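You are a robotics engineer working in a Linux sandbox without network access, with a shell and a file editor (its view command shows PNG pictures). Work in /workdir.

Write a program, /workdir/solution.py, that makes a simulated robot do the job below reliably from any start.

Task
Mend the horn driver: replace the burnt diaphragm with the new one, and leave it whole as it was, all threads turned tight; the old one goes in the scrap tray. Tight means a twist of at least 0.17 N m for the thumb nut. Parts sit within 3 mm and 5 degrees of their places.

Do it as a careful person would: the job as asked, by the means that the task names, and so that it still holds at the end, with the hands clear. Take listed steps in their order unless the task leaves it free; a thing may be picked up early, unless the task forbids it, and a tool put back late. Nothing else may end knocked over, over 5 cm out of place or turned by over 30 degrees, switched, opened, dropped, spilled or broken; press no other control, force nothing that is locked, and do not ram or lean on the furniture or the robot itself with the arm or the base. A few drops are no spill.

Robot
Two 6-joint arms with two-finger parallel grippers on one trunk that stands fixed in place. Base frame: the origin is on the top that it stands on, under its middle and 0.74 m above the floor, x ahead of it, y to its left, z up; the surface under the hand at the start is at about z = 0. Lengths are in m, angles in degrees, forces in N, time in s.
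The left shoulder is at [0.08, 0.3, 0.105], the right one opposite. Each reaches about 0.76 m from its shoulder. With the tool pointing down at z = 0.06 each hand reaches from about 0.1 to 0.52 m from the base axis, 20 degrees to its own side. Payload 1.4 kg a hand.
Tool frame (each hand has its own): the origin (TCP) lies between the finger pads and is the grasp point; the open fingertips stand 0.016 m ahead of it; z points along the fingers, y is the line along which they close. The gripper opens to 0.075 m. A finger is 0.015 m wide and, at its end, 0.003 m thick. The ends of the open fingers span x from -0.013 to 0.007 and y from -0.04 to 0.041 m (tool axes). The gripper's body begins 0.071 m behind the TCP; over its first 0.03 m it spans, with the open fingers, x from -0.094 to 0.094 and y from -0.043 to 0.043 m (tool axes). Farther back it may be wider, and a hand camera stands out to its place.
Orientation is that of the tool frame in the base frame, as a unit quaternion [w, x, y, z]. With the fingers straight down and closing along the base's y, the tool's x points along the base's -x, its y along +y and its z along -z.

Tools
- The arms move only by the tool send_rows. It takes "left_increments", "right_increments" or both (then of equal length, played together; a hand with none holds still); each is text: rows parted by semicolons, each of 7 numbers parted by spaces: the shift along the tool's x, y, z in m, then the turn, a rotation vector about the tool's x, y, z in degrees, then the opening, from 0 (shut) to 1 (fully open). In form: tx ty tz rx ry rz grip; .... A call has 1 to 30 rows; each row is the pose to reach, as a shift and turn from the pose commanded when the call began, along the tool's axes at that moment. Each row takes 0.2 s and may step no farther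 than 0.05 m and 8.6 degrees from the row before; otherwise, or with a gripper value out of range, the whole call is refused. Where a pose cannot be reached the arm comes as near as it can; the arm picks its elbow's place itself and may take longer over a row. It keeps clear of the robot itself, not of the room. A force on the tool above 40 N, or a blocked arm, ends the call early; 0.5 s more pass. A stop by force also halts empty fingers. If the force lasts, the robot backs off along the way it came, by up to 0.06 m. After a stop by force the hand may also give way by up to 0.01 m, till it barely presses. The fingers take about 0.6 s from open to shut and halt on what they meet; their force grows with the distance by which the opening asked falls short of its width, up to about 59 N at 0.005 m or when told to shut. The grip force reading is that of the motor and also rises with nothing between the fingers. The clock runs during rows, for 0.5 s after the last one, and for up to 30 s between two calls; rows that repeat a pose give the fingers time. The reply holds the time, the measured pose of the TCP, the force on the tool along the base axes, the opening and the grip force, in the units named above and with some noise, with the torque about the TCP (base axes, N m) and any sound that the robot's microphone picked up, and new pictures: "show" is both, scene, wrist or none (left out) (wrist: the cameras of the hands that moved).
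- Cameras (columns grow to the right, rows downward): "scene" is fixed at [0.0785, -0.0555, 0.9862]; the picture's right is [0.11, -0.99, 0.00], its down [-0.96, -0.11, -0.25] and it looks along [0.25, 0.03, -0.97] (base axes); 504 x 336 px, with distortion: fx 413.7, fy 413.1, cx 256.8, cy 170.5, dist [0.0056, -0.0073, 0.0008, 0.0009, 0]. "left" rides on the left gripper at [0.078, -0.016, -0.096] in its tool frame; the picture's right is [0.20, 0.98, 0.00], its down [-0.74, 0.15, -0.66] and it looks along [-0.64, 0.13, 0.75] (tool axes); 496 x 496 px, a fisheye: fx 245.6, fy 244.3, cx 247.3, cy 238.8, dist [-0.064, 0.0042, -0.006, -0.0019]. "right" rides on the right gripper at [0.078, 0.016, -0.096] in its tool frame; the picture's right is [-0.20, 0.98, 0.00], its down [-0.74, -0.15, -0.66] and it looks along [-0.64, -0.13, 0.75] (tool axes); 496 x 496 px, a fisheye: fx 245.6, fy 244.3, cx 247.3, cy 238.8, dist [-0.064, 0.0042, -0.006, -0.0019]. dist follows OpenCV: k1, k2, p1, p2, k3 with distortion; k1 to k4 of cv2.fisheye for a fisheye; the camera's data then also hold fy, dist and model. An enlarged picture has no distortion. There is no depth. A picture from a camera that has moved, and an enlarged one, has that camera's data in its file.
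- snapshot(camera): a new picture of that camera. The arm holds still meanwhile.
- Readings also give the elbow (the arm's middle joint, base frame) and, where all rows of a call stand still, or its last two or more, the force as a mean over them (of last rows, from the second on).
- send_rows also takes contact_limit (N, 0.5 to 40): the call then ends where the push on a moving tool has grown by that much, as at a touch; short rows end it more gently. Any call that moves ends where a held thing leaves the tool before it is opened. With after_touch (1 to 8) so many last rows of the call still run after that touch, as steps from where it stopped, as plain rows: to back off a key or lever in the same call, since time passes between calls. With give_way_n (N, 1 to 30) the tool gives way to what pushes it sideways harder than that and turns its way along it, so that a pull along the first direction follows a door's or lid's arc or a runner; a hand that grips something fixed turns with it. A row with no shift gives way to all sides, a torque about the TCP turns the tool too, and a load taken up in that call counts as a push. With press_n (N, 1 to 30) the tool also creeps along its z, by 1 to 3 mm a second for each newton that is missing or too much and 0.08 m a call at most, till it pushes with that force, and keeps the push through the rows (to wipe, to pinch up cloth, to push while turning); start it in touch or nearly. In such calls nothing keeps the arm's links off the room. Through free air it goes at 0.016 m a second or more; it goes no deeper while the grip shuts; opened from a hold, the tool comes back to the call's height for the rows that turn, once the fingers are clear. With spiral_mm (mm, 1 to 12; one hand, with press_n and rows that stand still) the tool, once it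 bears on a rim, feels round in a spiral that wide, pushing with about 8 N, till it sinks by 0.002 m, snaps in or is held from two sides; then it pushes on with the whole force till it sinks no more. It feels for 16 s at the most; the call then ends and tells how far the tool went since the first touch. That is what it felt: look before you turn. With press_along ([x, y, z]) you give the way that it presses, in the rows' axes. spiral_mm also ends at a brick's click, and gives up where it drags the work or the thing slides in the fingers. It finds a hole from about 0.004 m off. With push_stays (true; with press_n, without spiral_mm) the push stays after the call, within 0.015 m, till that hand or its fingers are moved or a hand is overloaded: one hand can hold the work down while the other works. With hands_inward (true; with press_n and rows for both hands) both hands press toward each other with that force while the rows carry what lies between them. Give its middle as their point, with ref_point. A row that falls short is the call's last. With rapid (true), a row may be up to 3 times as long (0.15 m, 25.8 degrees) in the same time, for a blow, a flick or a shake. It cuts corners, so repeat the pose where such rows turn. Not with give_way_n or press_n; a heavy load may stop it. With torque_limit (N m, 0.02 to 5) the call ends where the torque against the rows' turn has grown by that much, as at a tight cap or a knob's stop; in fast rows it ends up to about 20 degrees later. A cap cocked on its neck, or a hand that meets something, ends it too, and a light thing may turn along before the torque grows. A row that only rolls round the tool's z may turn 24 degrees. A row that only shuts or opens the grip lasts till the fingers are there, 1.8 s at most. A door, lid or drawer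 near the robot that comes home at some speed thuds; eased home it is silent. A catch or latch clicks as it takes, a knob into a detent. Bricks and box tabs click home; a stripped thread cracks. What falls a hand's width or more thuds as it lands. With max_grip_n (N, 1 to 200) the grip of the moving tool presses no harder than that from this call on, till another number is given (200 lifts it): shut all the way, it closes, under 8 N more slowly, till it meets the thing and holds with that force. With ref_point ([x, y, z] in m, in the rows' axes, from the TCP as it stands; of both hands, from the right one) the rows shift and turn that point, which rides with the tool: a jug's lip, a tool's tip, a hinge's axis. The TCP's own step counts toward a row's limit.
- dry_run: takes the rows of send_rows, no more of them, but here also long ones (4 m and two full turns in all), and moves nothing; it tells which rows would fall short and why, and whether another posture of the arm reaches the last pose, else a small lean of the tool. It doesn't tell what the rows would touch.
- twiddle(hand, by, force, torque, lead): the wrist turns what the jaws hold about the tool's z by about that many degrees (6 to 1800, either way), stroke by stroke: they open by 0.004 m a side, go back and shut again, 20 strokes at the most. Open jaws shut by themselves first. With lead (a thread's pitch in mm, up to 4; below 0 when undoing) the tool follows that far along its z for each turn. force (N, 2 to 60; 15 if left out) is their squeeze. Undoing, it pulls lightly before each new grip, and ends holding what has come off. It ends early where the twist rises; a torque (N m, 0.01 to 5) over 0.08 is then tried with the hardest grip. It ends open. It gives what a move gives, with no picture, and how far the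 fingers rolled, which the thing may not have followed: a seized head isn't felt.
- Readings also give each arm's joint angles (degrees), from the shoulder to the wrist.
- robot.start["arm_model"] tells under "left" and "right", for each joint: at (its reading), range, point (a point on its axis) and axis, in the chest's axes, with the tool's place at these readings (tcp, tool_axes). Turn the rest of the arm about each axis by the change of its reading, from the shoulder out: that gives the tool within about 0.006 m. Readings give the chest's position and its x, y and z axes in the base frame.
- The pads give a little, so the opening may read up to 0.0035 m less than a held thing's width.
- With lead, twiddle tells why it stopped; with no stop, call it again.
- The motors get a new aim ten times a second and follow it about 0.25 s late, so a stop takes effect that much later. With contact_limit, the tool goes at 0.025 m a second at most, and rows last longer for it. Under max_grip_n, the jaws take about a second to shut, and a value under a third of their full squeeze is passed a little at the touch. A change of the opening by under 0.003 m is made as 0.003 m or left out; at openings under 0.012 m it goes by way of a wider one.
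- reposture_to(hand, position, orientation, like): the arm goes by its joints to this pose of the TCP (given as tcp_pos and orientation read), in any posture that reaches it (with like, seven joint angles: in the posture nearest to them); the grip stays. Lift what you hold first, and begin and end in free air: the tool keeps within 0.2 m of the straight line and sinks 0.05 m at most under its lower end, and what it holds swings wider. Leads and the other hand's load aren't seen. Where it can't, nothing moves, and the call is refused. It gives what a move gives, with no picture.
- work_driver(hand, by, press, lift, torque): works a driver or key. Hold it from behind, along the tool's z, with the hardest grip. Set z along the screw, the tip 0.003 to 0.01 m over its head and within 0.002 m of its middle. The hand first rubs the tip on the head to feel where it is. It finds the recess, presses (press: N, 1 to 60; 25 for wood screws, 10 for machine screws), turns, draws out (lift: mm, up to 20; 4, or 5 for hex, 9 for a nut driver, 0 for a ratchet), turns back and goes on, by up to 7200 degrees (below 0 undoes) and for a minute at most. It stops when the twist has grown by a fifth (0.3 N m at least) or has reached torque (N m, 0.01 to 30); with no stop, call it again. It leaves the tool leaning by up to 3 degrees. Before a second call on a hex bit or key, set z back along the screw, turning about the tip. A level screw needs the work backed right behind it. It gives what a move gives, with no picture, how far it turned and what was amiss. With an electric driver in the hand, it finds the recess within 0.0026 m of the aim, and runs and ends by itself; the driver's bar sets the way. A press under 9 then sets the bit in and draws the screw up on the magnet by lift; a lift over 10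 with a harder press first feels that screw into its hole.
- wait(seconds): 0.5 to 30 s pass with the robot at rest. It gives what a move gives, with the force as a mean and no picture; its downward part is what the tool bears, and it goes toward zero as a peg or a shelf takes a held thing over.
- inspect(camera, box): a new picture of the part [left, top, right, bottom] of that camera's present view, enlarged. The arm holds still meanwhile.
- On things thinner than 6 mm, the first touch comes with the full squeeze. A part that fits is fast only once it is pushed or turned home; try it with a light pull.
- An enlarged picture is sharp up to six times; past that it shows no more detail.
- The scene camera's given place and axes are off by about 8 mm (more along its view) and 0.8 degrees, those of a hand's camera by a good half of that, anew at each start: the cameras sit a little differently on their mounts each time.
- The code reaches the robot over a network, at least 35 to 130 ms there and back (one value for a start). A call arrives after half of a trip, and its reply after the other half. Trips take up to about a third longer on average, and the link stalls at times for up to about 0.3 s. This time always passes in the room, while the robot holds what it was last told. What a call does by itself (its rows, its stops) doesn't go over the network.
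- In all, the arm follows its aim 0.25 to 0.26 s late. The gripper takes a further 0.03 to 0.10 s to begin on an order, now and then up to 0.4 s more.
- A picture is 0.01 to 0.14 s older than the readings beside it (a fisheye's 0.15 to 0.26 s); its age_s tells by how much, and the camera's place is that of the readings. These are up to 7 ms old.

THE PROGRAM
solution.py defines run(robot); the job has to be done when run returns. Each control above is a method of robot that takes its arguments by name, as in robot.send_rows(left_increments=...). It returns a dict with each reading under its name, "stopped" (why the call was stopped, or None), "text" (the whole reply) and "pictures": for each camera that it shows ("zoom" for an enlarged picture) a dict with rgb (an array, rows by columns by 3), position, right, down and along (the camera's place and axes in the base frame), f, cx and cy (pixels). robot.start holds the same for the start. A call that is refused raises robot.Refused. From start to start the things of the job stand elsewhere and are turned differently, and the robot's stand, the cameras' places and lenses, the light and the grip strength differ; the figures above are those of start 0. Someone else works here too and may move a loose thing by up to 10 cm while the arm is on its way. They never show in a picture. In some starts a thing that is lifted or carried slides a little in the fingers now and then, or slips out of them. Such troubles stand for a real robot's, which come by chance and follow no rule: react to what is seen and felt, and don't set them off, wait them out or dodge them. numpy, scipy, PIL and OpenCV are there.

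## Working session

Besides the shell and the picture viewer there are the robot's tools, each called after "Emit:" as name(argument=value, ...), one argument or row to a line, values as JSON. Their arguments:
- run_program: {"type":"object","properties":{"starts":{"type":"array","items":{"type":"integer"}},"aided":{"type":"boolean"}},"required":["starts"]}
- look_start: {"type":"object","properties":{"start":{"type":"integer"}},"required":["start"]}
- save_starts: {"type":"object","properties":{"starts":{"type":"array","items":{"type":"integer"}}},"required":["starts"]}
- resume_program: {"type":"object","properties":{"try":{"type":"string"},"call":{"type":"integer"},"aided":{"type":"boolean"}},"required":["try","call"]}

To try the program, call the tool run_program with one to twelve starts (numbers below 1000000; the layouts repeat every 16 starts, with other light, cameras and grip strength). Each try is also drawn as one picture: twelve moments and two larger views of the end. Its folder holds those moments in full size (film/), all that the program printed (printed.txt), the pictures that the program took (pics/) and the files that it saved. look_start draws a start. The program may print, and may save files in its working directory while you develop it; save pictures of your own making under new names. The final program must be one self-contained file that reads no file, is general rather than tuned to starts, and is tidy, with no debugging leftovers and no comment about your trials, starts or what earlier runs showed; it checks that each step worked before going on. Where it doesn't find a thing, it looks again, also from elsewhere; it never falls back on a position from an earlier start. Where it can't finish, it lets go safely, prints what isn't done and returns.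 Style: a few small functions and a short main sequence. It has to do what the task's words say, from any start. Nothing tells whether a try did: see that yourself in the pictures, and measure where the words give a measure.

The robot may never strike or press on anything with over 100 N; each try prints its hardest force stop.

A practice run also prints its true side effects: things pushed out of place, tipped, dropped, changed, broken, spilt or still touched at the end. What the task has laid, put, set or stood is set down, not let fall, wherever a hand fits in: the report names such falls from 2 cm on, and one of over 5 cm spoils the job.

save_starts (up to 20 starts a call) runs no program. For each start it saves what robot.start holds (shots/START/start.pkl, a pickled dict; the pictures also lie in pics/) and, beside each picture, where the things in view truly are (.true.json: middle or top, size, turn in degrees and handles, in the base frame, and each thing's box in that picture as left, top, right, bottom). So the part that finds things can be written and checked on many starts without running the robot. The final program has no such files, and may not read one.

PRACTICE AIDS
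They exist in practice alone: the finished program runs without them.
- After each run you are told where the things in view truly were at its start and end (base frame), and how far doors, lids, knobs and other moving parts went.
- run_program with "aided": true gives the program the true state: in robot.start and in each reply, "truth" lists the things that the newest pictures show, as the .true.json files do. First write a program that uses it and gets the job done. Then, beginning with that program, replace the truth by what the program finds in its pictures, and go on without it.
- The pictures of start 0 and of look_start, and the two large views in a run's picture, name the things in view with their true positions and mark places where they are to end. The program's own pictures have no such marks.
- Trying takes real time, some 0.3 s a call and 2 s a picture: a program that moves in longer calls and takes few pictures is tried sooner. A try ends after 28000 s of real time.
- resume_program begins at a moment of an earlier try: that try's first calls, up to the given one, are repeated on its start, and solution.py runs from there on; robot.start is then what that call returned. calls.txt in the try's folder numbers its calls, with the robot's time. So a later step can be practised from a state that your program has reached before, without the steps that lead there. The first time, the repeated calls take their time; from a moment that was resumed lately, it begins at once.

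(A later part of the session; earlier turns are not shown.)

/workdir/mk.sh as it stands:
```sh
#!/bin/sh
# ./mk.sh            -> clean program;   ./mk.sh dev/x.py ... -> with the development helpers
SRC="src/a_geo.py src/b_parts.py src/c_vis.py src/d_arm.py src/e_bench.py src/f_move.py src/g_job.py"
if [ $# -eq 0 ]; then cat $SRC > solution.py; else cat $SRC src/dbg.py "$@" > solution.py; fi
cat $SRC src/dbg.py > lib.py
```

```bash
cd /workdir; cat src/a_geo.py src/b_parts.py src/d_arm.py
```

```text
"""Mends the horn driver: nuts and cover off, burnt diaphragm to the tray, new one in, cover and nuts on.

The arms' readings are too coarse for the studs, so each hand finds its true pose by fitting a model
of the driver to the edges in its own camera's picture. Lengths are in m and angles in degrees.
"""
from contextlib import suppress

import cv2
import numpy as np
from scipy.optimize import least_squares
from scipy.spatial import ConvexHull
from scipy.spatial.transform import Rotation

inv, norm = np.linalg.inv, np.linalg.norm
UP = np.array([0., 0., 1.])


class Mishap(Exception):
    """A step did not work; it may when it is tried again."""


def best(options):
    return max(options, key=lambda option: option[0])


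# ---------------------------------------------------------------- poses

def pose(R=np.eye(3), t=(0, 0, 0)):
    T = np.eye(4)
    T[:3, :3], T[:3, 3] = R, t
    return T


def shift(x=0., y=0., z=0.):
    return pose(t=(x, y, z))


def rot(v):
    return cv2.Rodrigues(np.asarray(v, float))[0]


def spin(degrees):
    return pose(rot([0, 0, np.radians(degrees)]))


def tip(degrees, toward=0.):
    """A tilt that leans the z axis toward a heading."""
    return spin(toward) @ pose(rot([0, np.radians(degrees), 0])) @ spin(-toward)


def twist(x):
    return pose(rot(x[3:]), x[:3])


def untwist(T):
    return np.r_[T[:3, 3], Rotation.from_matrix(T[:3, :3]).as_rotvec()]


def apply(T, X):
    return np.asarray(X) @ T[:3, :3].T + T[:3, 3]


def raised(T, z):
    return shift(z=z) @ T


def heading(v):
    return np.degrees(np.arctan2(v[1], v[0]))


def wrap(angle, period=360):
    return (angle + period / 2) % period - period / 2


def tilt(T):
    return np.degrees(np.arccos(np.clip(T[2, 2], -1, 1)))


def apart(A, B):
    return norm(A[:2, 3] - B[:2, 3])


def upright(T, z):
    return shift(*T[:2, 3], z) @ spin(heading(T[:, 0]))


def grasp(point, yaw, lean=0.):
    """The tool's pose with its pads at a point and its camera looking along yaw; the fingers lean that way."""
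    return pose(t=point) @ spin(yaw) @ tip(180 - lean) @ shift(z=-.010)


def grid(*axes):
    """All points of a lattice; each axis is given as (half the count, step)."""
    lines = [np.arange(-n, n + 1) * step for n, step in axes]
    return np.stack(np.meshgrid(*lines, indexing='ij'), -1).reshape(-1, len(axes))


def scatter(count, *reach):
    """Points spread evenly through a box, and densely from wherever it is seen."""
    return ((np.arange(count)[:, None] * [.7548777, .5698403, .6180340] + .5) % 1 * 2 - 1) * reach


# ---------------------------------------------------------------- shapes
# A part is a list of upright cylinders (x, y, radius, bottom, top, edges) in its own frame, whose
# origin is the middle of its foot. Edges: t top rim, b bottom rim, s sides, 12 twelve-sided.

BOARD = .012  # height of the mat that everything stands on
PLATE, EAR, STUD_TIP = .046, .064, .076  # heights on the driver
THREAD = .0062  # how far a nut rises till it is off its thread
PITCH = .001
STUDS = [.058 * np.array([np.cos(a), np.sin(a)]) for a in np.radians([0, 120, 240])]
MAGNET = ([(0, 0, .072, .011, .0355, 'tbs'), (0, 0, .070, .037, .045, 'tbs'), (0, 0, .069, .045, PLATE, 't'),
           (0, 0, .019, PLATE, .051, 'tbs'), (0, 0, .017, .051, .053, 't')]
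          + [(x, y, .003, PLATE, .0745, 'bs') for x, y in STUDS] + [(x, y, .002, .0745, STUD_TIP, 't') for x, y in STUDS])
COVER = ([(0, 0, .050, 0, .016, 'tbs'), (0, 0, .048, .016, .018, 't'), (0, 0, .026, .018, .038, 'tbs'), (0, 0, .024, .038, .040, 't')]
         + [(x, y, .0105, 0, .018, 'tbs') for x, y in STUDS] + [(x, y, .00375, .017, .018, 't') for x, y in STUDS])
NUT = [(0, 0, .01255, .007, .020, 'tbs12'), (0, 0, .008, 0, .007, 'bs'), (0, 0, .0033, 0, .020, 'tb')]
ROUND_NUT = [(0, 0, .0122, .007, .020, 'tbs')] + NUT[1:]
DIAPHRAGM = [(0, 0, .029, 0, .012, 'tbs'), (0, 0, .0205, .011, .012, 't'), (0, 0, .011, .012, .021, '')]
TRAY_SIZE, TRAY_FLOOR = (.120, .100), .004
TRAY = [(x, y, .002, 0, .025, '') for x, y in grid((15, .0039), (12, .004)) if abs(x) > .058 or abs(y) > .047]
FAR_SIDE = .44  # the hands stay short of a wall that leans away from here, like the leaflet behind the mat
CAMERA_POST = [(0, 0, .052, 0, .040, ''), (0, 0, .038, .040, .055, ''), (0, 0, .028, .055, .082, ''), (-.025, 0, .022, .082, .13, '')]
# The outline of a finger (x, outward, z in the tool frame), from its back over the tip to its front.
FINGER = np.array([[8.3, 16.5, -40], [7.2, 6.5, -13.5], [5.8, 2.5, 15.9], [4.4, .2, 16.3], [-6.6, 0, 15.8],
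                   [-31.3, .5, -15]]) / 1000
FINGER_ROOT = np.array([[12, 0, -70], [12, 30, -70], [-94, 0, -46], [-94, 25, -46]]) / 1000
# Points through the gripper's body and its camera.
BODY = np.array([(x, y, z - .101) for x, y, z in grid((5, .02), (3, .02), (1, .03)) if x < .03 or abs(y) < .05])


def moved(part, x=0., y=0., z=0.):
    return [(a + x, b + y, r, lo + z, hi + z, edges) for a, b, r, lo, hi, edges in part]


def hull(part, T):
    """Points round the rims of a part at a pose."""
    around = np.arange(16) * np.pi / 8
    return apply(T, [(x + r * np.cos(a), y + r * np.sin(a), z) for x, y, r, lo, hi, _ in part for z in (lo, hi) for a in around])


def distance(points, part, T):
    """How near the points come to a part at a pose."""
    S, local = np.array([solid[:5] for solid in part]), apply(inv(T), points)[:, None]
    return np.maximum(norm(local[..., :2] - S[:, :2], axis=2) - S[:, 2], local[..., 2] - S[:, 4]).min()


def fingers(width):
    """The corners of the two fingers, in the tool frame."""
    corners = np.vstack([FINGER, [-.007, .003, .016], FINGER_ROOT]) + [0, width / 2, 0]
    return [corners, corners * [1, -1, 1]]


def gripper(width):
    """Points all over the gripper, in the tool frame."""
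    edges = [np.linspace(f[a], f[b], 16) for f in fingers(width) for a, b in ((2, 1), (1, 8), (4, 5), (6, 5), (5, 9), (5, 10))]
    return np.vstack(edges + [BODY])


# ---------------------------------------------------------------- arms

STICK = np.array([.15, .5, .35, .22, .3, .3])  # degrees by which each joint trails its aim
PLAY = np.array([.17, 0, 0, 0, .1, 0])  # degrees by which a link trails its motor, where no weight bears on it
STRAIGHTEST = 35  # an elbow that is bent less has to swing too fast
WIDEST = .075


class Arm:
    """The kinematics of one arm, from the robot's own model of it."""

    def __init__(self, start, side):
        model, used = start['arm_model'][side], [0, 1, 3, 4, 5, 6]
        chest = np.array(start['chest position'])
        self.at = np.array(model['at'])[used]
        self.low, self.high = np.array(model['range'])[used].T
        self.low[2] = STRAIGHTEST
        self.points = np.array(model['point'])[used] + chest
        self.axes = np.array(model['axis'])[used]
        self.axes /= norm(self.axes, axis=1)[:, None]
        self.tool = pose(Rotation.from_matrix(np.array(model['tool_axes']).T).as_matrix(), model['tcp'] + chest)
        self.foot = shift(*self.points[0, :2])

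    def forward(self, joints):
        """The tool's pose and the Jacobian."""
        T, points, axes = np.eye(4), [], []
        for axis, point, angle in zip(self.axes, self.points, np.radians(joints - self.at)):
            points.append(apply(T, point))
            axes.append(T[:3, :3] @ axis)
            R = rot(axis * angle)
            T = T @ pose(R, point - R @ point)
        T = T @ self.tool
        return T, np.vstack([np.cross(axes, T[:3, 3] - points).T, np.transpose(axes)])

    def bearing(self, T):
        return heading(T[:2, 3] - self.foot[:2, 3])

    def inverse(self, T):
        """Joint angles for a pose, heedless of their ranges, and whether they give it."""
        bearing = self.bearing(T)
        roll = wrap(heading(-T[:3, 0]) - bearing)
        joints = np.array([bearing * np.sign(self.axes[0, 2]), 25, 80, 75, 90, roll * np.sign(self.axes[5, 2])])
        for _ in range(16):
            now, J = self.forward(joints)
            error = np.r_[T[:3, 3] - now[:3, 3], cv2.Rodrigues(T[:3, :3] @ now[:3, :3].T)[0].ravel()]
            if np.abs(error).max() < 2e-5:
                return joints, True
            step = np.degrees(np.linalg.solve(J.T @ J + 1e-6 * np.eye(6), J.T @ error))
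            joints = joints + step * min(1, 20 / np.abs(step).max())
        return joints, False


class Hand:
    """One arm with its gripper and camera. Poses are true ones, not the readings, unless so named."""

    def __init__(self, robot, side):
        self.robot, self.side, self.arm, self.reply = robot, side, Arm(robot.start, side), robot.start
        self.lens = robot.start['pictures'][side]
        self.mount, self.mount_share = inv(self.read_pose) @ camera_pose(self.lens), .5
        self.offsets, self.patch, self.sightings = np.zeros(6), np.eye(4), []
        self.lag, self.give = np.zeros(6), np.zeros(6)
        self.aim, self.opening, self.moving = self.joints, min(WIDEST, self.width), False
        self.home = grasp(apply(self.arm.foot, [.22, 0, .15]), 0, 4)
        self.load, self.held, self.blocked = None, np.eye(4), []

    def reading(self, name):
        return np.array(self.reply[f'{self.side}_{name}'])

    @property
    def width(self):
        return float(self.reading('grip_width'))

    @property
    def read_pose(self):
        return pose(Rotation.from_quat(np.roll(self.reading('orientation'), -1)).as_matrix(), self.reading('tcp_pos'))

    @property
    def joints(self):
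        return self.arm.inverse(self.read_pose)[0] - self.give

    @property
    def pose(self):
        return self.pose_at(self.joints)

    @property
    def goal(self):
        """The pose that the tool would have if nothing held it."""
        return self.pose_at(self.aim)

    def pose_at(self, joints):
        return self.patch @ self.arm.forward(joints + self.offsets)[0]

    def joints_for(self, T):
        return self.arm.inverse(inv(self.patch) @ T)[0] - self.offsets

    def margin(self, T):
        """How many degrees the joints have to spare at a pose."""
        joints, ok = self.arm.inverse(inv(self.patch) @ T)
        joints = joints - self.offsets
        return min(*(joints - self.arm.low), *(self.arm.high - joints)) if ok else -99.

    def learn(self, camera):
        """Takes in where the camera truly is, and refits the arm's errors."""
        joints = self.joints
        self.sightings = [s for s in self.sightings if np.abs(s[0] - joints).max() > 4][-11:] + [(joints, camera)]

        def misfit(x):
            errors = [untwist(self.mount @ inv(C) @ pose(t=x[6:]) @ self.arm.forward(q + x[:6])[0]) for q, C in self.sightings]
            return np.r_[(np.array(errors) / ([.0015] * 3 + [.004] * 3)).ravel(), x[:6] / 2, x[6:] / [.03, .03, .005]]

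        self.offsets = least_squares(misfit, np.r_[self.offsets, 0, 0, 0], x_scale=[1] * 6 + [.005] * 3, max_nfev=4).x[:6]
        self.patch = camera @ inv(self.mount) @ inv(self.arm.forward(joints + self.offsets)[0])

    def look(self, points=None, pad=12):
        """A picture of the hand's camera: whole, or enlarged round some points."""
        if self.moving:
            self.reply, self.moving = self.robot.wait(seconds=.5), False
        tool = self.pose
        if points is None:
            picture = self.robot.snapshot(camera=self.side)['pictures'][self.side]
        else:
            uv = project(self.lens, apply(inv(tool @ self.mount), points))
            size = min(np.ptp(uv, axis=0).max() + 2 * pad, 330)
            corner = np.clip((uv.min(0) + uv.max(0) - size) / 2, 20, 475 - size)
            picture = self.robot.inspect(camera=self.side, box=[int(v) for v in (*corner, *(corner + size))])['pictures']['zoom']
        return View(picture, tool @ self.mount, tool, self.width)

    def calibrate(self):
        """Finds how the camera sits on its mount from where it sees the open fingers; keeps the clearest find."""
        edges = finger_edges(self.width)
        view = self.look(apply(self.pose, edges[0]), pad=20)
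        shifts = grid((9, .001), (9, .001), (5, .003)) @ view.camera[:3, :3].T
        T = view.search(lambda T: edges, [view.tool], shifts)[0]
        share, T = view.refine(lambda T: edges, T, [.02] * 3 + [.001] * 3)
        if share > self.mount_share:
            self.mount, self.mount_share = inv(T) @ view.camera, share

    def row(self, joints, opening):
        """The row that takes the tool from its present command to these joint angles."""
        step = untwist(inv(self.arm.forward(self.aim + self.lag + self.give)[0]) @ self.arm.forward(joints)[0])
        return ' '.join(f'{v:.5f}' for v in (*step[:3], *np.degrees(step[3:]), opening / WIDEST))

    def play(self, way, opening=None, free=True, **options):
        """Sends the arm along joint angles, aiming ahead by as much as each joint sticks; tells why it stopped early.

        Where a free tool ends off its aim, the next call makes that good; a held one is left to yield.
        """
        opening, aim, lag, give, rows = opening or self.opening, self.aim, self.lag, self.give, []
        for joints in np.clip(way, self.arm.low + .9, self.arm.high - .9):
            lead = 4 * (joints - aim) * (np.abs(joints - aim) > .06)
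            aim, lag, give = joints, np.clip(lag + lead, -STICK, STICK), np.clip(give + lead, -PLAY, PLAY)
            rows.append(self.row(aim + lag + give, opening))
        try:
            self.reply = self.robot.send_rows(**{self.side + '_increments': '; '.join(rows)}, **options)
        except self.robot.Refused as refusal:
            raise Mishap(f'a move was refused: {refusal}') from None
        self.opening, self.aim, self.lag, self.give, self.moving = opening, aim, lag, give, True
        if self.reply['stopped']:
            self.aim, self.lag = self.joints, np.zeros(6)
        elif free:
            self.aim, self.lag = self.joints, np.clip(self.lag + self.aim - self.joints, -STICK, STICK)
        return self.reply['stopped']

    def follow(self, way, **options):
        for first in range(0, len(way), 30):
            if self.play(way[first:first + 30], **options):
                raise Mishap(f'the {self.side} hand was stopped: {self.reply["stopped"]}')

    def grip(self, opening, force=200):
        self.follow([self.aim], opening=opening, free=False, max_grip_n=force)

    def travel(self, T):
        """Goes to a pose by turning all joints evenly, which keeps them within their ranges, and without dipping."""
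        end = np.clip(self.joints_for(T), self.arm.low + 1, self.arm.high - 1)
        poses = [self.pose_at(joints) for joints in np.linspace(self.aim, end, 11)]
        steps = 10 * np.array([untwist(inv(A) @ B) for A, B in zip(poses, poses[1:])])
        n = int(max(*np.abs(end - self.aim) / 5, *norm(steps[:, :3], axis=1) / .02, *norm(steps[:, 3:], axis=1) / .11)) + 1
        poses = [self.pose_at(joints) for joints in np.linspace(self.aim, end, n + 1)]
        heights = np.linspace(poses[0][2, 3], poses[-1][2, 3], n + 1)
        self.follow([self.joints_for(raised(P, max(0, z - P[2, 3]))) for P, z in zip(poses, heights)][1:])

    def step(self, T, pace=.008, **options):
        """Goes to a pose in a straight line."""
        here = self.goal
        way = untwist(inv(here) @ T)
        n = int(max(norm(way[:3]) / pace, np.degrees(norm(way[3:])) / 5)) + 1
        self.follow([self.joints_for(here @ twist(way * (k + 1) / n)) for k in range(n)], **options)

    def error(self, T):
        """How far the tool is from a pose; height counts half, and a turn as it shows 0.04 m away."""
        here = self.pose
        return max(apart(here, T), abs(here[2, 3] - T[2, 3]) / 2, .04 * norm(untwist(inv(here) @ T)[3:]))

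    def settle(self, T, tolerance=.0012):
        """Goes to a pose, and corrects the command till the tool has got there."""
        for _ in range(5):
            if self.error(T) < tolerance:
                return
            self.step(T)
        if self.error(T) > .004:
            self.blocked.append(T)
            raise Mishap(f'the {self.side} hand does not get where it should')

    def lower(self, T):
        """Goes straight down toward a pose till something bears the tool; tells how far above the pose that is."""
        stalls, height = 0, self.pose[2, 3] - T[2, 3]
        while stalls < 2 and height > -.025:
            self.step(raised(T, height - .005 - .003 * stalls), pace=.003, free=False)
            before, height = height, self.pose[2, 3] - T[2, 3]
            stalls = stalls + 1 if before - height < .001 else 0
        return height

    def wiggle(self, T, radius):
        """Goes once round a pose on a level circle."""
        self.follow([self.joints_for(shift(*radius * np.array([np.cos(a), np.sin(a)])) @ T) for a in np.arange(13) * np.pi / 5], free=False)
```

```bash
cd /workdir; cat src/e_bench.py src/f_move.py
```

```text
# ---------------------------------------------------------------- the bench

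ON_DRIVER, ON_BENCH, IN_HAND, LOST = 'on the driver', 'on the bench', 'in the hand', 'lost'
LOOKOUTS = {'left': [(.28, .06), (.16, .13), (.31, .21), (.16, .02)], 'right': [(.28, -.10), (.17, -.14), (.34, -.25), (.37, -.10)]}


class Thing:
    """A loose part: how it looks, how it is gripped, where it belongs and where it is.

    It is gripped at a height where it has a width. On the way to its seat, which is a pose on the driver, it
    meets its guides at the height entry and comes to rest at the height rest. It looks different at each of its
    turns, and may lie on the bench at any of its tilts.
    """

    def __init__(self, name, part, tint, width=0., height=0., seat=None, entry=0., rest=0., turns=(0,), tilts=(0,), squeeze=200):
        self.name, self.part, self.tint, self.width, self.height = name, part, tint, width, height
        self.seat, self.entry, self.rest, self.turns, self.tilts, self.squeeze = seat, entry, rest, turns, tilts, squeeze
        self.radius = max(np.hypot(x, y) + r for x, y, r, *_ in part)
        self.top = max(solid[4] for solid in part)
        self.opening = min(WIDEST, width + .018)
        self.where, self.pose = LOST, None

    def middle(self, T):
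        return apply(T, [0, 0, self.height])

    def stances(self, T):
        """For each of its tilts, the poses that the thing may have with its middle where it is at a pose."""
        middle = shift(*self.middle(T)) @ spin(heading(T[:, 0]))
        return [[middle @ spin(turn) @ tip(lean) @ spin(15 * (lean > 45)) @ shift(z=-self.height)
                 for turn in (range(0, 360, 10 if lean > 45 else 20) if lean % 180 else self.turns)] for lean in self.tilts]


class Bench:
    """What is known of the driver and the things round it, and the looking that keeps it up to date."""

    def __init__(self, robot):
        self.robot, self.hands = robot, [Hand(robot, side) for side in LOOKOUTS]
        self.nuts = [Thing(f'thumb nut {k + 1}', NUT, YELLOW, .024, .012, shift(*xy, EAR), STUD_TIP - EAR, THREAD,
                           range(-15, 15, 5), (0, 58, 90, 180)) for k, xy in enumerate(STUDS)]
        self.cover = Thing('back cover', COVER, DARK, .052, .027, shift(z=PLATE), STUD_TIP - PLATE, turns=range(-56, 60, 8))
        self.old, self.new = (Thing(f'{age} diaphragm', DIAPHRAGM, RED, .058, .009, shift(z=PLATE), .007, tilts=(0, 20), squeeze=18)
                              for age in ('burnt', 'new'))
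        self.tray = Thing('scrap tray', TRAY, YELLOW)
        self.things = [*self.nuts, self.cover, self.old, self.new, self.tray]
        for thing in (*self.nuts, self.cover, self.old):
            thing.where, thing.pose = ON_DRIVER, thing.seat
        self.driver, self.found = np.eye(4), False
        self.bare, self.mat_hue, self.reserved = np.zeros(PLAN.shape[:2], bool), {}, []

    def standing(self, *left_out):
        return [t for t in self.things if t.where in (ON_DRIVER, ON_BENCH) and t not in left_out]

    def solids(self, *left_out):
        """All that stands on the bench or the driver, as parts with poses."""
        return [(MAGNET, self.driver), (CAMERA_POST, np.eye(4))] + [(t.part, t.pose) for t in self.standing(*left_out)]

    def assembly(self):
        """The driver with all that is on it, as one part."""
        parts = [moved(ROUND_NUT if t in self.nuts else t.part, *(inv(self.driver) @ t.pose)[:3, 3])
                 for t in self.things if t.where == ON_DRIVER]
        return sum(parts, MAGNET)

    def screens(self, hand, *left_out):
        """What may stand between a hand's camera and the thing looked at."""
        load = [(hand.load.part, hand.pose @ hand.held)] if hand.load and hand.load not in left_out else []
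        return self.solids(*left_out) + load

    def fit_driver(self, hand, guess, reach=.006):
        """The driver's pose in an enlarged picture, and the camera's; None if it is not near the guess."""
        part = self.assembly()
        view = hand.look(hull(part, guess), 8 + 1000 * reach)
        view.screens = self.screens(hand, *(t for t in self.things if t.where == ON_DRIVER))[1:]
        share, T = view.fit(part, [guess], grid((4, reach / 4), (4, reach / 4), (2, reach / 3)), [.02] * 3 + [.1] * 3)
        return (T, view.camera) if share > .38 and tilt(T) < 12 else None

    def search_driver(self, hand):
        """The driver's pose wherever it is in a hand's view, and the camera's."""
        view, part = hand.look(), self.assembly()
        guesses = [shift(*xy, BOARD) for xy in view.blobs(DARK, .05, BOARD + .06)[:3]] + [self.driver] * self.found
        view.screens = [(hand.load.part, hand.pose @ hand.held)] if hand.load else []
        fits = []
        for T in guesses:
            T = view.search(lambda T: view.edges([s for s in part if s[:2] == (0, 0)], T, .005), [T], grid((20, .003), (20, .003), (3, .006)))[0]
            turns = [upright(T, T[2, 3]) @ spin(heading(self.driver[:, 0]) - heading(T[:, 0]) + a) for a in range(-60, 60, 10)]
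            fits.append(view.fit(part, turns, grid((3, .003), (3, .003), (2, .004)), [.02] * 3 + [.1] * 3))
        share, T = best(fits + [(0., None)])
        fit = share > .3 and self.fit_driver(hand, T)
        if not fit:
            raise Mishap('the driver is not in view')
        return fit

    def put_driver(self, T):
        for thing in self.things:
            if thing.where == ON_DRIVER:
                thing.pose = T @ inv(self.driver) @ thing.pose
        self.driver, self.found = T, True

    def sight(self, hand):
        """Finds where the hand truly is from its view of the driver, or where the driver has gone."""
        T, camera = (hand.sightings and self.fit_driver(hand, self.driver)) or self.search_driver(hand)
        if not self.found:
            hand.learn(upright(T, BOARD) @ inv(T) @ camera)
            hand.sightings = []
            self.put_driver(upright(inv(hand.patch) @ upright(T, BOARD), BOARD))
        elif hand.sightings and (apart(T, self.driver) > .01 or abs(heading((inv(self.driver) @ T)[:, 0])) > 4):
            self.put_driver(upright(T, BOARD))
        hand.learn(self.driver @ inv(T) @ camera)

    def fit(self, hand, thing, guess, wide=False):
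        """A thing's pose in an enlarged picture; None if it is not near the guess or, in a wide search, round about."""
        view = hand.look(hull(thing.part, guess), 48 if wide else 18)
        view.screens = self.screens(hand, thing)
        groups = [[guess @ spin(turn) for turn in thing.turns]]
        if wide and thing is hand.load:
            groups = [[view.tool @ tip(lean) @ inv(view.tool) @ T for T in groups[0]] for lean in (0, -15, 15)]
        elif wide:
            groups = thing.stances(guess)
        shifts = scatter(3000, .02, .02, .009) if wide else scatter(1000, .008, .008, .006)
        slack = [.01] * 3 + [.1, .1, .1 if len(thing.turns) > 1 else .001]
        share, T = best(view.fit(thing.part, poses, shifts, slack, min(.002, thing.radius / 15), thing.tint) for poses in groups)
        seen = view.clear(hull(thing.part, T)).mean()
        if wide and thing is not hand.load:
            return T if share > .55 and share * seen > .33 and not self.is_twin(view, thing, thing.middle(T)) else None
        return T if share > .45 and seen > .3 else None

    def is_twin(self, view, thing, point):
        """Whether what a view shows at a point is another thing that looks the same."""
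        eye = view.camera[:3, 3]
        return any(norm(np.cross(t.middle(t.pose) - eye, point - eye)) / norm(point - eye) < thing.radius + .004
                   for t in self.standing(thing) if t.part is thing.part)

    def locate(self, hand, thing):
        """Takes a close look at a thing that is not in the hand."""
        if apart(thing.pose, self.driver) < .075:
            self.sight(hand)
        T = self.fit(hand, thing, thing.pose)
        T = self.fit(hand, thing, thing.pose, wide=True) if T is None else T
        if T is None:
            thing.where = LOST
            raise Mishap(f'the {thing.name} is not where it was')
        self.note(thing, T)

    def note(self, thing, T):
        """Takes in a thing's pose; one that is on its guides is taken to be true to them."""
        seat = self.driver @ thing.seat
        rise = T[2, 3] - seat[2, 3]
        if apart(T, seat) < .003 and tilt(T) < 8 and -.004 < rise < thing.entry - .001:
            turn = wrap(heading(T[:, 0]) - heading(seat[:, 0]))
            thing.where, thing.pose = ON_DRIVER, raised(seat, max(0, rise)) @ spin(120 * round(turn / 120) * (thing is self.cover))
        else:
            thing.where, thing.pose = ON_BENCH, upright(T, T[2, 3]) if tilt(T) < 6 else T

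    def feel(self, hand):
        """Makes sure that the hand still holds its load, and finds how."""
        thing = hand.load
        if hand.width < thing.width - .004:
            raise Mishap(f'the {thing.name} has slipped out of the fingers')
        T = self.fit(hand, thing, hand.pose @ hand.held)
        T = self.fit(hand, thing, hand.pose @ hand.held, wide=True) if T is None else T
        if T is None:
            raise Mishap(f'the {thing.name} does not sit in the fingers as it should')
        hand.held = inv(hand.pose) @ T

    def overview(self, hand):
        """A whole picture, from which the map of the bare mat is brought up to date."""
        view = hand.look()
        view.screens = self.screens(hand)
        plan, seen = view.plan(BOARD)
        hue = np.dstack([plan[RED], plan[YELLOW]])
        near = seen & (norm(PLAN - self.driver[:2, 3], axis=2) < .13)
        if hand.side not in self.mat_hue and near.sum() > 100:
            self.mat_hue[hand.side] = np.median(hue[near], axis=0)
        if hand.side in self.mat_hue:
            self.bare[seen] = norm(hue[seen] - self.mat_hue[hand.side], axis=1) < .06
        return view

    def spot_tray(self, view):
        """The tray's pose, from the yellow patch of its size; None unless it is all in view."""
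        view.screens = [screen for screen in view.screens if screen[0] is not self.tray.part]
        plan, seen = view.plan(BOARD + self.tray.top / 2)
        for level in (.2, .18, .22, .16, .24):
            for border in cv2.findContours(np.uint8((plan[YELLOW] > level) & seen), cv2.RETR_EXTERNAL, cv2.CHAIN_APPROX_NONE)[0]:
                centre, size, angle = cv2.minAreaRect(np.float32(PLAN[border[:, 0, 1], border[:, 0, 0]]))
                spare = np.sort(size)[::-1] - TRAY_SIZE
                if (spare > -.012).all() and (spare < .025).all() and cv2.contourArea(border) * CELL ** 2 > .8 * np.prod(size):
                    return shift(*centre, BOARD) @ spin(angle + 90 * (size[1] > size[0]))
        return None

    def spot(self, hand, thing, view):
        """Searches a whole view for a thing, on the bench and on the driver, and tells whether it is there."""
        if thing is self.tray:
            T = self.spot_tray(view)
            if T is not None:
                thing.where, thing.pose = ON_BENCH, T
            return T is not None
        view.screens = self.screens(hand, thing)
        for level, within in ((BOARD, 1), (BOARD + PLATE + .004, .075), (BOARD + EAR + .006, .075)):
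            guesses = [shift(*xy, level) for xy in view.blobs(thing.tint, min(thing.radius, .05), level + thing.height)]
            for guess in [T for T in guesses if not self.is_twin(view, thing, thing.middle(T))][:4]:
                T = self.fit(hand, thing, guess, wide=True) if apart(guess, self.driver) < within else None
                if T is not None:
                    self.note(thing, T)
                    return True
        return False


# ---------------------------------------------------------------- moving about

LEANS = (0, 4, 8, 12, 16, 20, 24, -8, -16, -24)
TURNS = (0, 25, -25, 50, -50, 75, -75, 100, -100)
STEEPEST = 36  # the most that the tool can lean with its fingers at the mat


def aloft(bench, hand, T):
    """The pose over T from which the hand and its load clear everything, leaning outward if the arm needs that."""
    ceiling = max(hull(part, P)[:, 2].max() for part, P in bench.solids() if part is not CAMERA_POST) + .012
    bulk = np.vstack([gripper(hand.opening)] + ([hull(hand.load.part, hand.held)] if hand.load else []))
    options = []
    for lean in range(0, 36, 3):
        P = pose(t=T[:3, 3]) @ tip(-lean, hand.arm.bearing(T)) @ pose(T[:3, :3])
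        P = raised(P, max(0, ceiling - apply(P, bulk)[:, 2].min()))
        options.append((hand.margin(P), P))
        if options[-1][0] > 2:
            break
    return best(options)[1]


def cross(bench, hand, T):
    """Rises, and goes over everything to the pose over T."""
    up = aloft(bench, hand, hand.pose)
    if hand.error(up) > .003:
        hand.step(up, pace=.012)
    hand.travel(aloft(bench, hand, T))


def go(bench, hand, T):
    """Brings a hand over a pose, once the other is out of the way."""
    for other in bench.hands:
        if other is not hand and apart(other.pose, other.home) > .04:
            cross(bench, other, other.home)
    cross(bench, hand, T)


def tour(bench, near=None):
    """Takes the hands from one lookout to the next, the nearest to a pose first, and gives the view from each."""
    stops = [(hand, shift(x, y, .15)) for hand in bench.hands for x, y in LOOKOUTS[hand.side]]
    for hand, stop in stops if near is None else sorted(stops, key=lambda s: apart(s[1], near)):
        go(bench, hand, grasp(stop[:3, 3], hand.arm.bearing(stop), 8))
        if hand.load is None and hand.opening < WIDEST - .003:
            hand.grip(WIDEST)
        if hand.mount_share < .87 and hand.load is None:
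            hand.calibrate()
        if not hand.sightings:
            try:
                bench.sight(hand)
            except Mishap:
                continue
        yield hand, bench.overview(hand)


def find(bench, thing):
    if not any(bench.spot(hand, thing, view) for hand, view in tour(bench, thing.pose)):
        raise Mishap(f'the {thing.name} is nowhere to be seen')


def allowed(bench, hand, T, opening):
    """Whether a hand may go to a pose: it was not blocked there before, and the robot does not keep it off its own body."""
    if any(apart(T, P) < .02 and norm(untwist(inv(P) @ T)[3:]) < .3 for P in hand.blocked):
        return False
    if min(apart(T, P) for P in (np.eye(4), *(h.arm.foot for h in bench.hands))) > .22:
        return True
    paths = {h: [h.aim, h.joints_for(raised(T, -.01))] if h is hand else [h.joints_for(h.home)] * 2 for h in bench.hands}
    reply = bench.robot.dry_run(**{h.side + '_increments': '; '.join(h.row(joints, opening) for joints in paths[h]) for h in paths})
    return 'no clear posture' not in reply.get(f'{hand.side} hand would fall short', '')


def ease(bench, hand, thing, place, grip):
    """How well a hand can hold a thing at a place and lift it from there: 1 with room to spare, below 0 not at all."""
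    T = place @ grip
    margin = min(hand.margin(T), hand.margin(raised(T, thing.entry + .012)))
    if margin < 0:
        return margin
    points, body = apply(T, gripper(thing.opening + .004)), apply(T, BODY)
    others = bench.solids(thing, *[bench.old] * (thing is bench.new))
    room = min(*(distance(points, *solid) for solid in others), points[:, 2].min() - hull(thing.part, place)[:, 2].min())
    body_room = min(*(distance(body, *solid) for solid in others), body[:, 2].min() - BOARD, (FAR_SIDE - body @ [1, 0, -.7]).min())
    merit = min(1, margin / 4, 1 + room / .004, body_room / .015)
    return merit if merit < 0 or allowed(bench, hand, T, thing.opening) else -1


def ways(bench, hand, thing, place, grip):
    """The poses at a place that differ by a turn about the thing's axis, each with its merit."""
    level = heading(-(place @ grip)[:, 0]) - hand.arm.bearing(place)
    for turn in TURNS:
        P = place @ spin(turn - level)
        yield ease(bench, hand, thing, P, grip) - abs(turn) / 1000, P


def best_way(bench, hand, thing, place, grip):
    """The best of these poses, with its merit."""
    options = []
    for merit, P in ways(bench, hand, thing, place, grip):
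        options.append((merit, P))
        if merit > .89:
            break
    return best(options)


def stud_view(hand, grip):
    """How much of the studs the camera sees past the cover, when that hovers over them in a grip."""
    studs = np.array([(x, y, -depth) for x, y in STUDS for depth in np.arange(.005, .035, .004)])
    return np.mean(~behind_part(studs, (grip @ hand.mount)[:3, 3], COVER, .002))


def plain_grips(bench, hand, thing, goal):
    """Grips from above, each after its merit at the thing's place and at the goal."""
    for lean in LEANS:
        plain, merits = grasp([0, 0, thing.height], 0, lean), []
        there = 1 if goal is None else best_way(bench, hand, thing, goal, plain)[0]
        for merit, P in ways(bench, hand, thing, thing.pose, plain):
            grip = inv(thing.pose) @ P @ plain
            if thing is bench.cover and goal is not None:
                there = min(ease(bench, hand, thing, goal, grip), .3 + 2.5 * stud_view(hand, grip))
            merits.append(min(merit, there))
            yield merits[-1], grip
        if max(merits) > .97:
            break


def righting_grips(bench, hand, thing):
    """Grips across a thing that has fallen over, each after its merit."""
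    middle, axis = apply(thing.pose, [0, 0, thing.height + .001]) + .001 * UP, thing.pose[:3, 2]
    for yaw in heading(axis) + np.arange(0, 360, 30):
        for lean in range(-STEEPEST, STEEPEST + 1, 6):
            grip = inv(thing.pose) @ grasp(middle, yaw, lean)
            if abs(grip[2, 1]) < .2:
                yield ease(bench, hand, thing, thing.pose, grip), grip


def grips(bench, thing, goal=None):
    """For each hand that can take a thing and put it at a goal: a score, the hand, and the grip (the tool in the thing's frame)."""
    fallen, found = tilt(thing.pose) > 45, []
    for hand in bench.hands:
        options = righting_grips(bench, hand, thing) if fallen else plain_grips(bench, hand, thing, goal)
        strain = (max(apart(T, hand.arm.foot) for T in (thing.pose, goal) if T is not None) / .55) ** 4
        options = [(merit + tilt(grip) / (12 if fallen else 250) - strain, hand, grip) for merit, grip in options if merit > .15]
        found += [best(options)] if options else []
    return found


def touchdown(thing, grip):
    """The pose in which a thing meets the mat: as nearly upright as the tool can lean, so that it rocks onto its foot."""
    x, y, z = grip[2, :3]
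    lean = np.clip(np.arctan2(x, -z), *np.radians([-STEEPEST, STEEPEST]))
    up = grip[:3, :3] @ [np.sin(lean), np.clip(y, -.12, .12), -np.cos(lean)]
    T = tip(-np.degrees(np.arccos(min(1, up[2] / norm(up)))), heading(up))
    return raised(T, -hull(thing.part, T)[:, 2].min())


def parking(bench, hand, thing, grip):
    """The best pose on the bare mat for a hand to set a thing down clear of all else, after its score; None if there is none."""
    tipped = touchdown(thing, grip)
    room = cv2.distanceTransform(np.uint8(np.pad(bench.bare, 1)), cv2.DIST_L2, 5)[1:-1, 1:-1] * CELL
    taken = [(t.pose, t.radius) for t in bench.standing(thing, bench.tray)] + [(bench.driver, .08)]
    for T, radius in taken + [(T, radius) for T, radius, owner in bench.reserved if owner is not thing]:
        room = np.minimum(room, norm(PLAN - T[:2, 3], axis=2) - radius)
    room -= thing.radius
    out, away = (norm(PLAN - T[:2, 3], axis=2) for T in (hand.arm.foot, bench.driver))
    cost = 8 * (out - .26) ** 2 + np.abs(away - .19) / 2 - 2 * np.minimum(room, .04)
    options, merit = [(-np.inf, None)], 0
    while (room > .004).any() and len(options) < 12 and merit < .89:
        xy, price = PLAN[room > .004][cost[room > .004].argmin()], cost[room > .004].min()
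        merit, place = best_way(bench, hand, thing, shift(*xy, BOARD), tipped @ grip)
        options.append((merit - price, place @ tipped) if merit > .15 else options[0])
        room[norm(PLAN - xy, axis=2) < .02] = 0
    return best(options)
```

```bash
cd /workdir; cat dev/trace.py; cat res.sh; cat summ.py; ls dev; ls runs | tail -20
```

```text
RESUME = None
STOP = None
CALL = None
_T = {'f': None, 'bench': None, 'k': 0, 'pics': 0}
def tr(*a):
    if _T['f'] is None: _T['f'] = open('trace.txt', 'w', buffering=1)
    b = _T['bench']
    print('%4d %4.0f' % (b.robot.n, max(h.reply['time_s'] for h in b.hands)), *a, file=_T['f'])
def mm(v): return '[' + ' '.join('%.1f' % (x * 1000) for x in v) + ']'
def short(T): return 'None' if T is None else '%s t%.1f y%.1f' % (mm(T[:3, 3]), tilt(T), heading(T[:, 0]))
def state(h): return '%s %s F%s Tz%.2f w%.1f %s' % (h.side[0], mm(h.pose[:3, 3]), h.reading('wrist_force'), h.reading('wrist_torque')[2], h.width * 1000, h.reply['stopped'] or '')
def hook(owner, name, after=None, before=None):
    get, put = (owner.__getitem__, owner.__setitem__) if isinstance(owner, dict) else (lambda n: getattr(owner, n), lambda n, f: setattr(owner, n, f))
    f = get(name)
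    def g(*a, **k):
        pre = before(*a, **k) if before else None
        r = f(*a, **k)
        if after: after(r, pre, *a, **k)
        return r
    put(name, g)
def _fit(r, pre, view, part, poses, *a, **k):
    q, T = r; _T['pics'] += 1
    if _T.get('view') is not view or q > _T['last'][1]: _T['last'] = (_T['pics'], q)
    _T['view'] = view
    im = overlay(view, [(part, T)]); cv2.putText(im, '%d %.2f' % (_T['pics'], q), (4, 18), 0, .6, (255, 255, 255), 2)
    cv2.imwrite('f%03d.jpg' % _T['pics'], im[:, :, ::-1])
    pickle.dump(dict(picture=dict(view.picture, rgb=cv2.imencode('.png', view.picture['rgb'])[1]), camera=view.camera, tool=view.tool, width=view.width, screens=view.screens, part=part, T=T, q=q, guess=poses[len(poses) // 2]), open('f%03d.pkl' % _T['pics'], 'wb'))
hook(View, 'fit', _fit)
hook(Bench, 'fit', lambda r, p, b, h, t, g, *a, **k: tr('  fit', t.name, t.where, 'f%d %.2f' % _T['last'], 'None' if r is None else 'd' + mm(r[:3, 3] - g[:3, 3]) + ' ' + short(r)))
hook(Bench, 'sight', lambda r, p, b, h: tr('  sight', h.side[0], 'f%d %.2f' % _T['last'], mm(h.pose[:3, 3] - p[:3, 3]), np.degrees(untwist(inv(p) @ h.pose)[3:])), lambda b, h: h.pose)
hook(Bench, 'put_driver', lambda r, p, b, T: tr('  DRIVER', short(T)))
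hook(Bench, 'feel', lambda r, p, b, h: tr('  held', mm(h.held[:3, 3]), np.degrees(h.held[:2, 2]), state(h)))
hook(Bench, 'note', lambda r, p, b, t, T: tr('  note', t.name, t.where, short(t.pose)))
hook(Bench, 'spot_tray', lambda r, p, b, v: tr('  tray', short(r)))
hook(Hand, 'calibrate', lambda r, p, h: tr('  cal', h.side[0], '%.2f' % h.mount_share, mm(h.mount[:3, 3] - p[:3, 3])), lambda h: h.mount)
hook(Hand, 'lower', lambda r, p, h, T, *a: tr('  lower %.1f' % (r * 1000), 'from', mm(p[:3, 3] - T[:3, 3]), 'to', mm(h.pose[:3, 3] - T[:3, 3]), state(h)), lambda h, *a: h.pose)
hook(Hand, 'wiggle', lambda r, p, h, T, rad: tr('  wiggle %.1f' % (rad * 1000), mm(h.pose[:3, 3] - T[:3, 3])))
hook(Hand, 'grip', lambda r, p, h, o, *a: tr('  grip %.0f' % (o * 1000), state(h)))
hook(Hand, 'play', lambda r, p, h, *a, **k: (r or 'sound' in h.reply['text'].lower()) and tr('  STOP', state(h), [l for l in h.reply['text'].split('\n') if 'sound' in l.lower()]))
hook(Wrench, 'stroke', lambda r, p, w, turn, rise, shut, **k: shut and tr('  stroke %.0f %.1f' % (turn, rise * 1000), mm((w.hand.pose @ inv(w.grip))[:3, 3] - w.seat[:3, 3]), state(w.hand)))
hook(Wrench, 'wind_up', lambda r, p, w, d: tr('  drag %.2f' % d, '  wind', r, '%.0f -> %.0f' % (p, w.turn), state(w.hand)), lambda w, d: w.turn)
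hook(globals(), 'choose_grip', lambda r, p, b, t, g: tr(' plan', t.name, r[0].side[0], 'turn %.0f lean %.0f' % (wrap(heading(-(t.pose @ r[1])[:, 0]) - r[0].arm.bearing(t.pose)), 180 - tilt(r[1])), short(t.pose)))
hook(globals(), 'set_down', None, lambda b, h, P: tr(' set_down', short(P)))
hook(globals(), 'recover', lambda r, p, b: tr(' RECOVERED', *[state(h) for h in b.hands]))
_mis = Mishap.__init__
def _mishap(self, *a): _mis(self, *a); tr(' MISHAP', *a)
Mishap.__init__ = _mishap
_attempt, _Bench, _run = attempt, Bench, run
def attempt(bench, step, thing):
    _T['k'] += 1
    if RESUME and _T['k'] <= RESUME[1]: return
    if STOP and _T['k'] > STOP: raise Mishap('stop')
    tr('== STEP', _T['k'], step.__name__, thing and thing.name)
    _attempt(bench, step, thing)
    pickle.dump((bench.robot.n, _plain(bench, set())), open('cp_%d.pkl' % _T['k'], 'wb'))
    tr('== CP', _T['k'], 'call', bench.robot.n)
_init = Bench.__init__
def _bench(self, robot):
    if RESUME:
        n, d = pickle.load(open('/workdir/runs/%s/cp_%d.pkl' % RESUME, 'rb'))
        old = _live(d, Counted(robot, CALL or n), {})
        real, Hand.__init__ = Hand.__init__, lambda *a: None
        _init(self, old.robot); Hand.__init__ = real
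        for t, o in zip(self.things, old.things): t.where, t.pose = o.where, o.pose
        for k in ('hands', 'driver', 'found', 'bare', 'mat_hue', 'reserved'): setattr(self, k, getattr(old, k))
        for h in self.hands: h.blocked = getattr(h, 'blocked', [])
        for h in self.hands if CALL else []:
            h.reply = old.robot.wait(seconds=.5); h.aim, h.lag, h.opening = h.joints, np.zeros(6), min(WIDEST, h.width)
    else: _init(self, Counted(robot))
    _T['bench'] = self
Bench.__init__ = _bench
_PULL = []
hook(Hand, 'step', lambda r, p, h, *a, **k: _PULL.append('%.1f/%.0f' % (h.pose[2, 3] * 1000, h.reading('wrist_force')[2])))
hook(globals(), 'comes_loose', lambda r, p, h, m: tr('  pull', r, '%.1f:' % (p * 1000), *_PULL), lambda h, m: (_PULL.clear(), h.pose[2, 3])[1])
hook(globals(), 'allowed', lambda r, p, b, h, T, o: r or tr('  barred', h.side[0], short(T)))
#!/bin/sh
# ./res.sh RUN K [STOP] [dev files]: build a solution that resumes RUN after step K
R=$1; K=$2; S=${3:-None}; shift; shift; [ $# -gt 0 ] && shift
./mk.sh dev/trace.py "$@"
sed -i "s/^RESUME = None/RESUME = ('$R', $K)/; s/^STOP = None/STOP = $S/" solution.py
grep "== CP $K " runs/$R/trace.txt
import sys,re,glob,os
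for d in sorted(sum([glob.glob('runs/%s*'%a) for a in sys.argv[1:]],[])):
    if not os.path.exists(d+'/trace.txt'): print(d,'no trace'); continue
    L=open(d+'/trace.txt').read().split('\n'); out=[]; step=''; n=dict()
    def flush():
        if step: out.append(step+''.join(' %s%s'%(k,v) for k,v in n.items() if v not in (0,'')))
    for l in L:
        w=l.split()
        if '== STEP' in l: flush(); step='|'+w[4]; n=dict(h='',p=0,L=0,W=0,S=0,T='',M='')
        elif ' plan ' in l: n['p']+=1; n['h']+=re.search(r' ([lr]) turn',l).group(1)
        elif ' lower ' in l: n['L']+=1
        elif ' wiggle ' in l: n['W']+=1
        elif ' stroke ' in l: n['S']+=1
        elif ' wind ' in l: n['T']+=('+' if 'True' in l else '-')+re.search(r'Tz(\S+)',l).group(1)
        elif 'MISHAP' in l: n['M']+='[%s:%s]'%(w[0],' '.join(w[3:])[:60])
    flush(); print(d[5:],L[-2].split()[:2],' '.join(out).replace(' p1',''))
base.py
common.py
e1.py
e10.py
e11.py
e12.py
e13.py
e14.py
e2.py
e3.py
e4.py
e5.py
e6.py
e7.py
e8.py
e9.py
kin.py
res.py
s1.py
trace.py
vis.py
x_creep.py
x_drop.py
x_dry.py
x_free.py
x_lay.py
x_spiral.py
x_top.py
x_wig.py
037_start16
037_start19
037_start22
038_start18
038_start19
038_start22
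039_start19
040_start19
041_start19
042_start19
043_start19
044_start17
044_start19
044_start20
044_start21
044_start23
044_start24
044_start25
044_start26
045_start17
```

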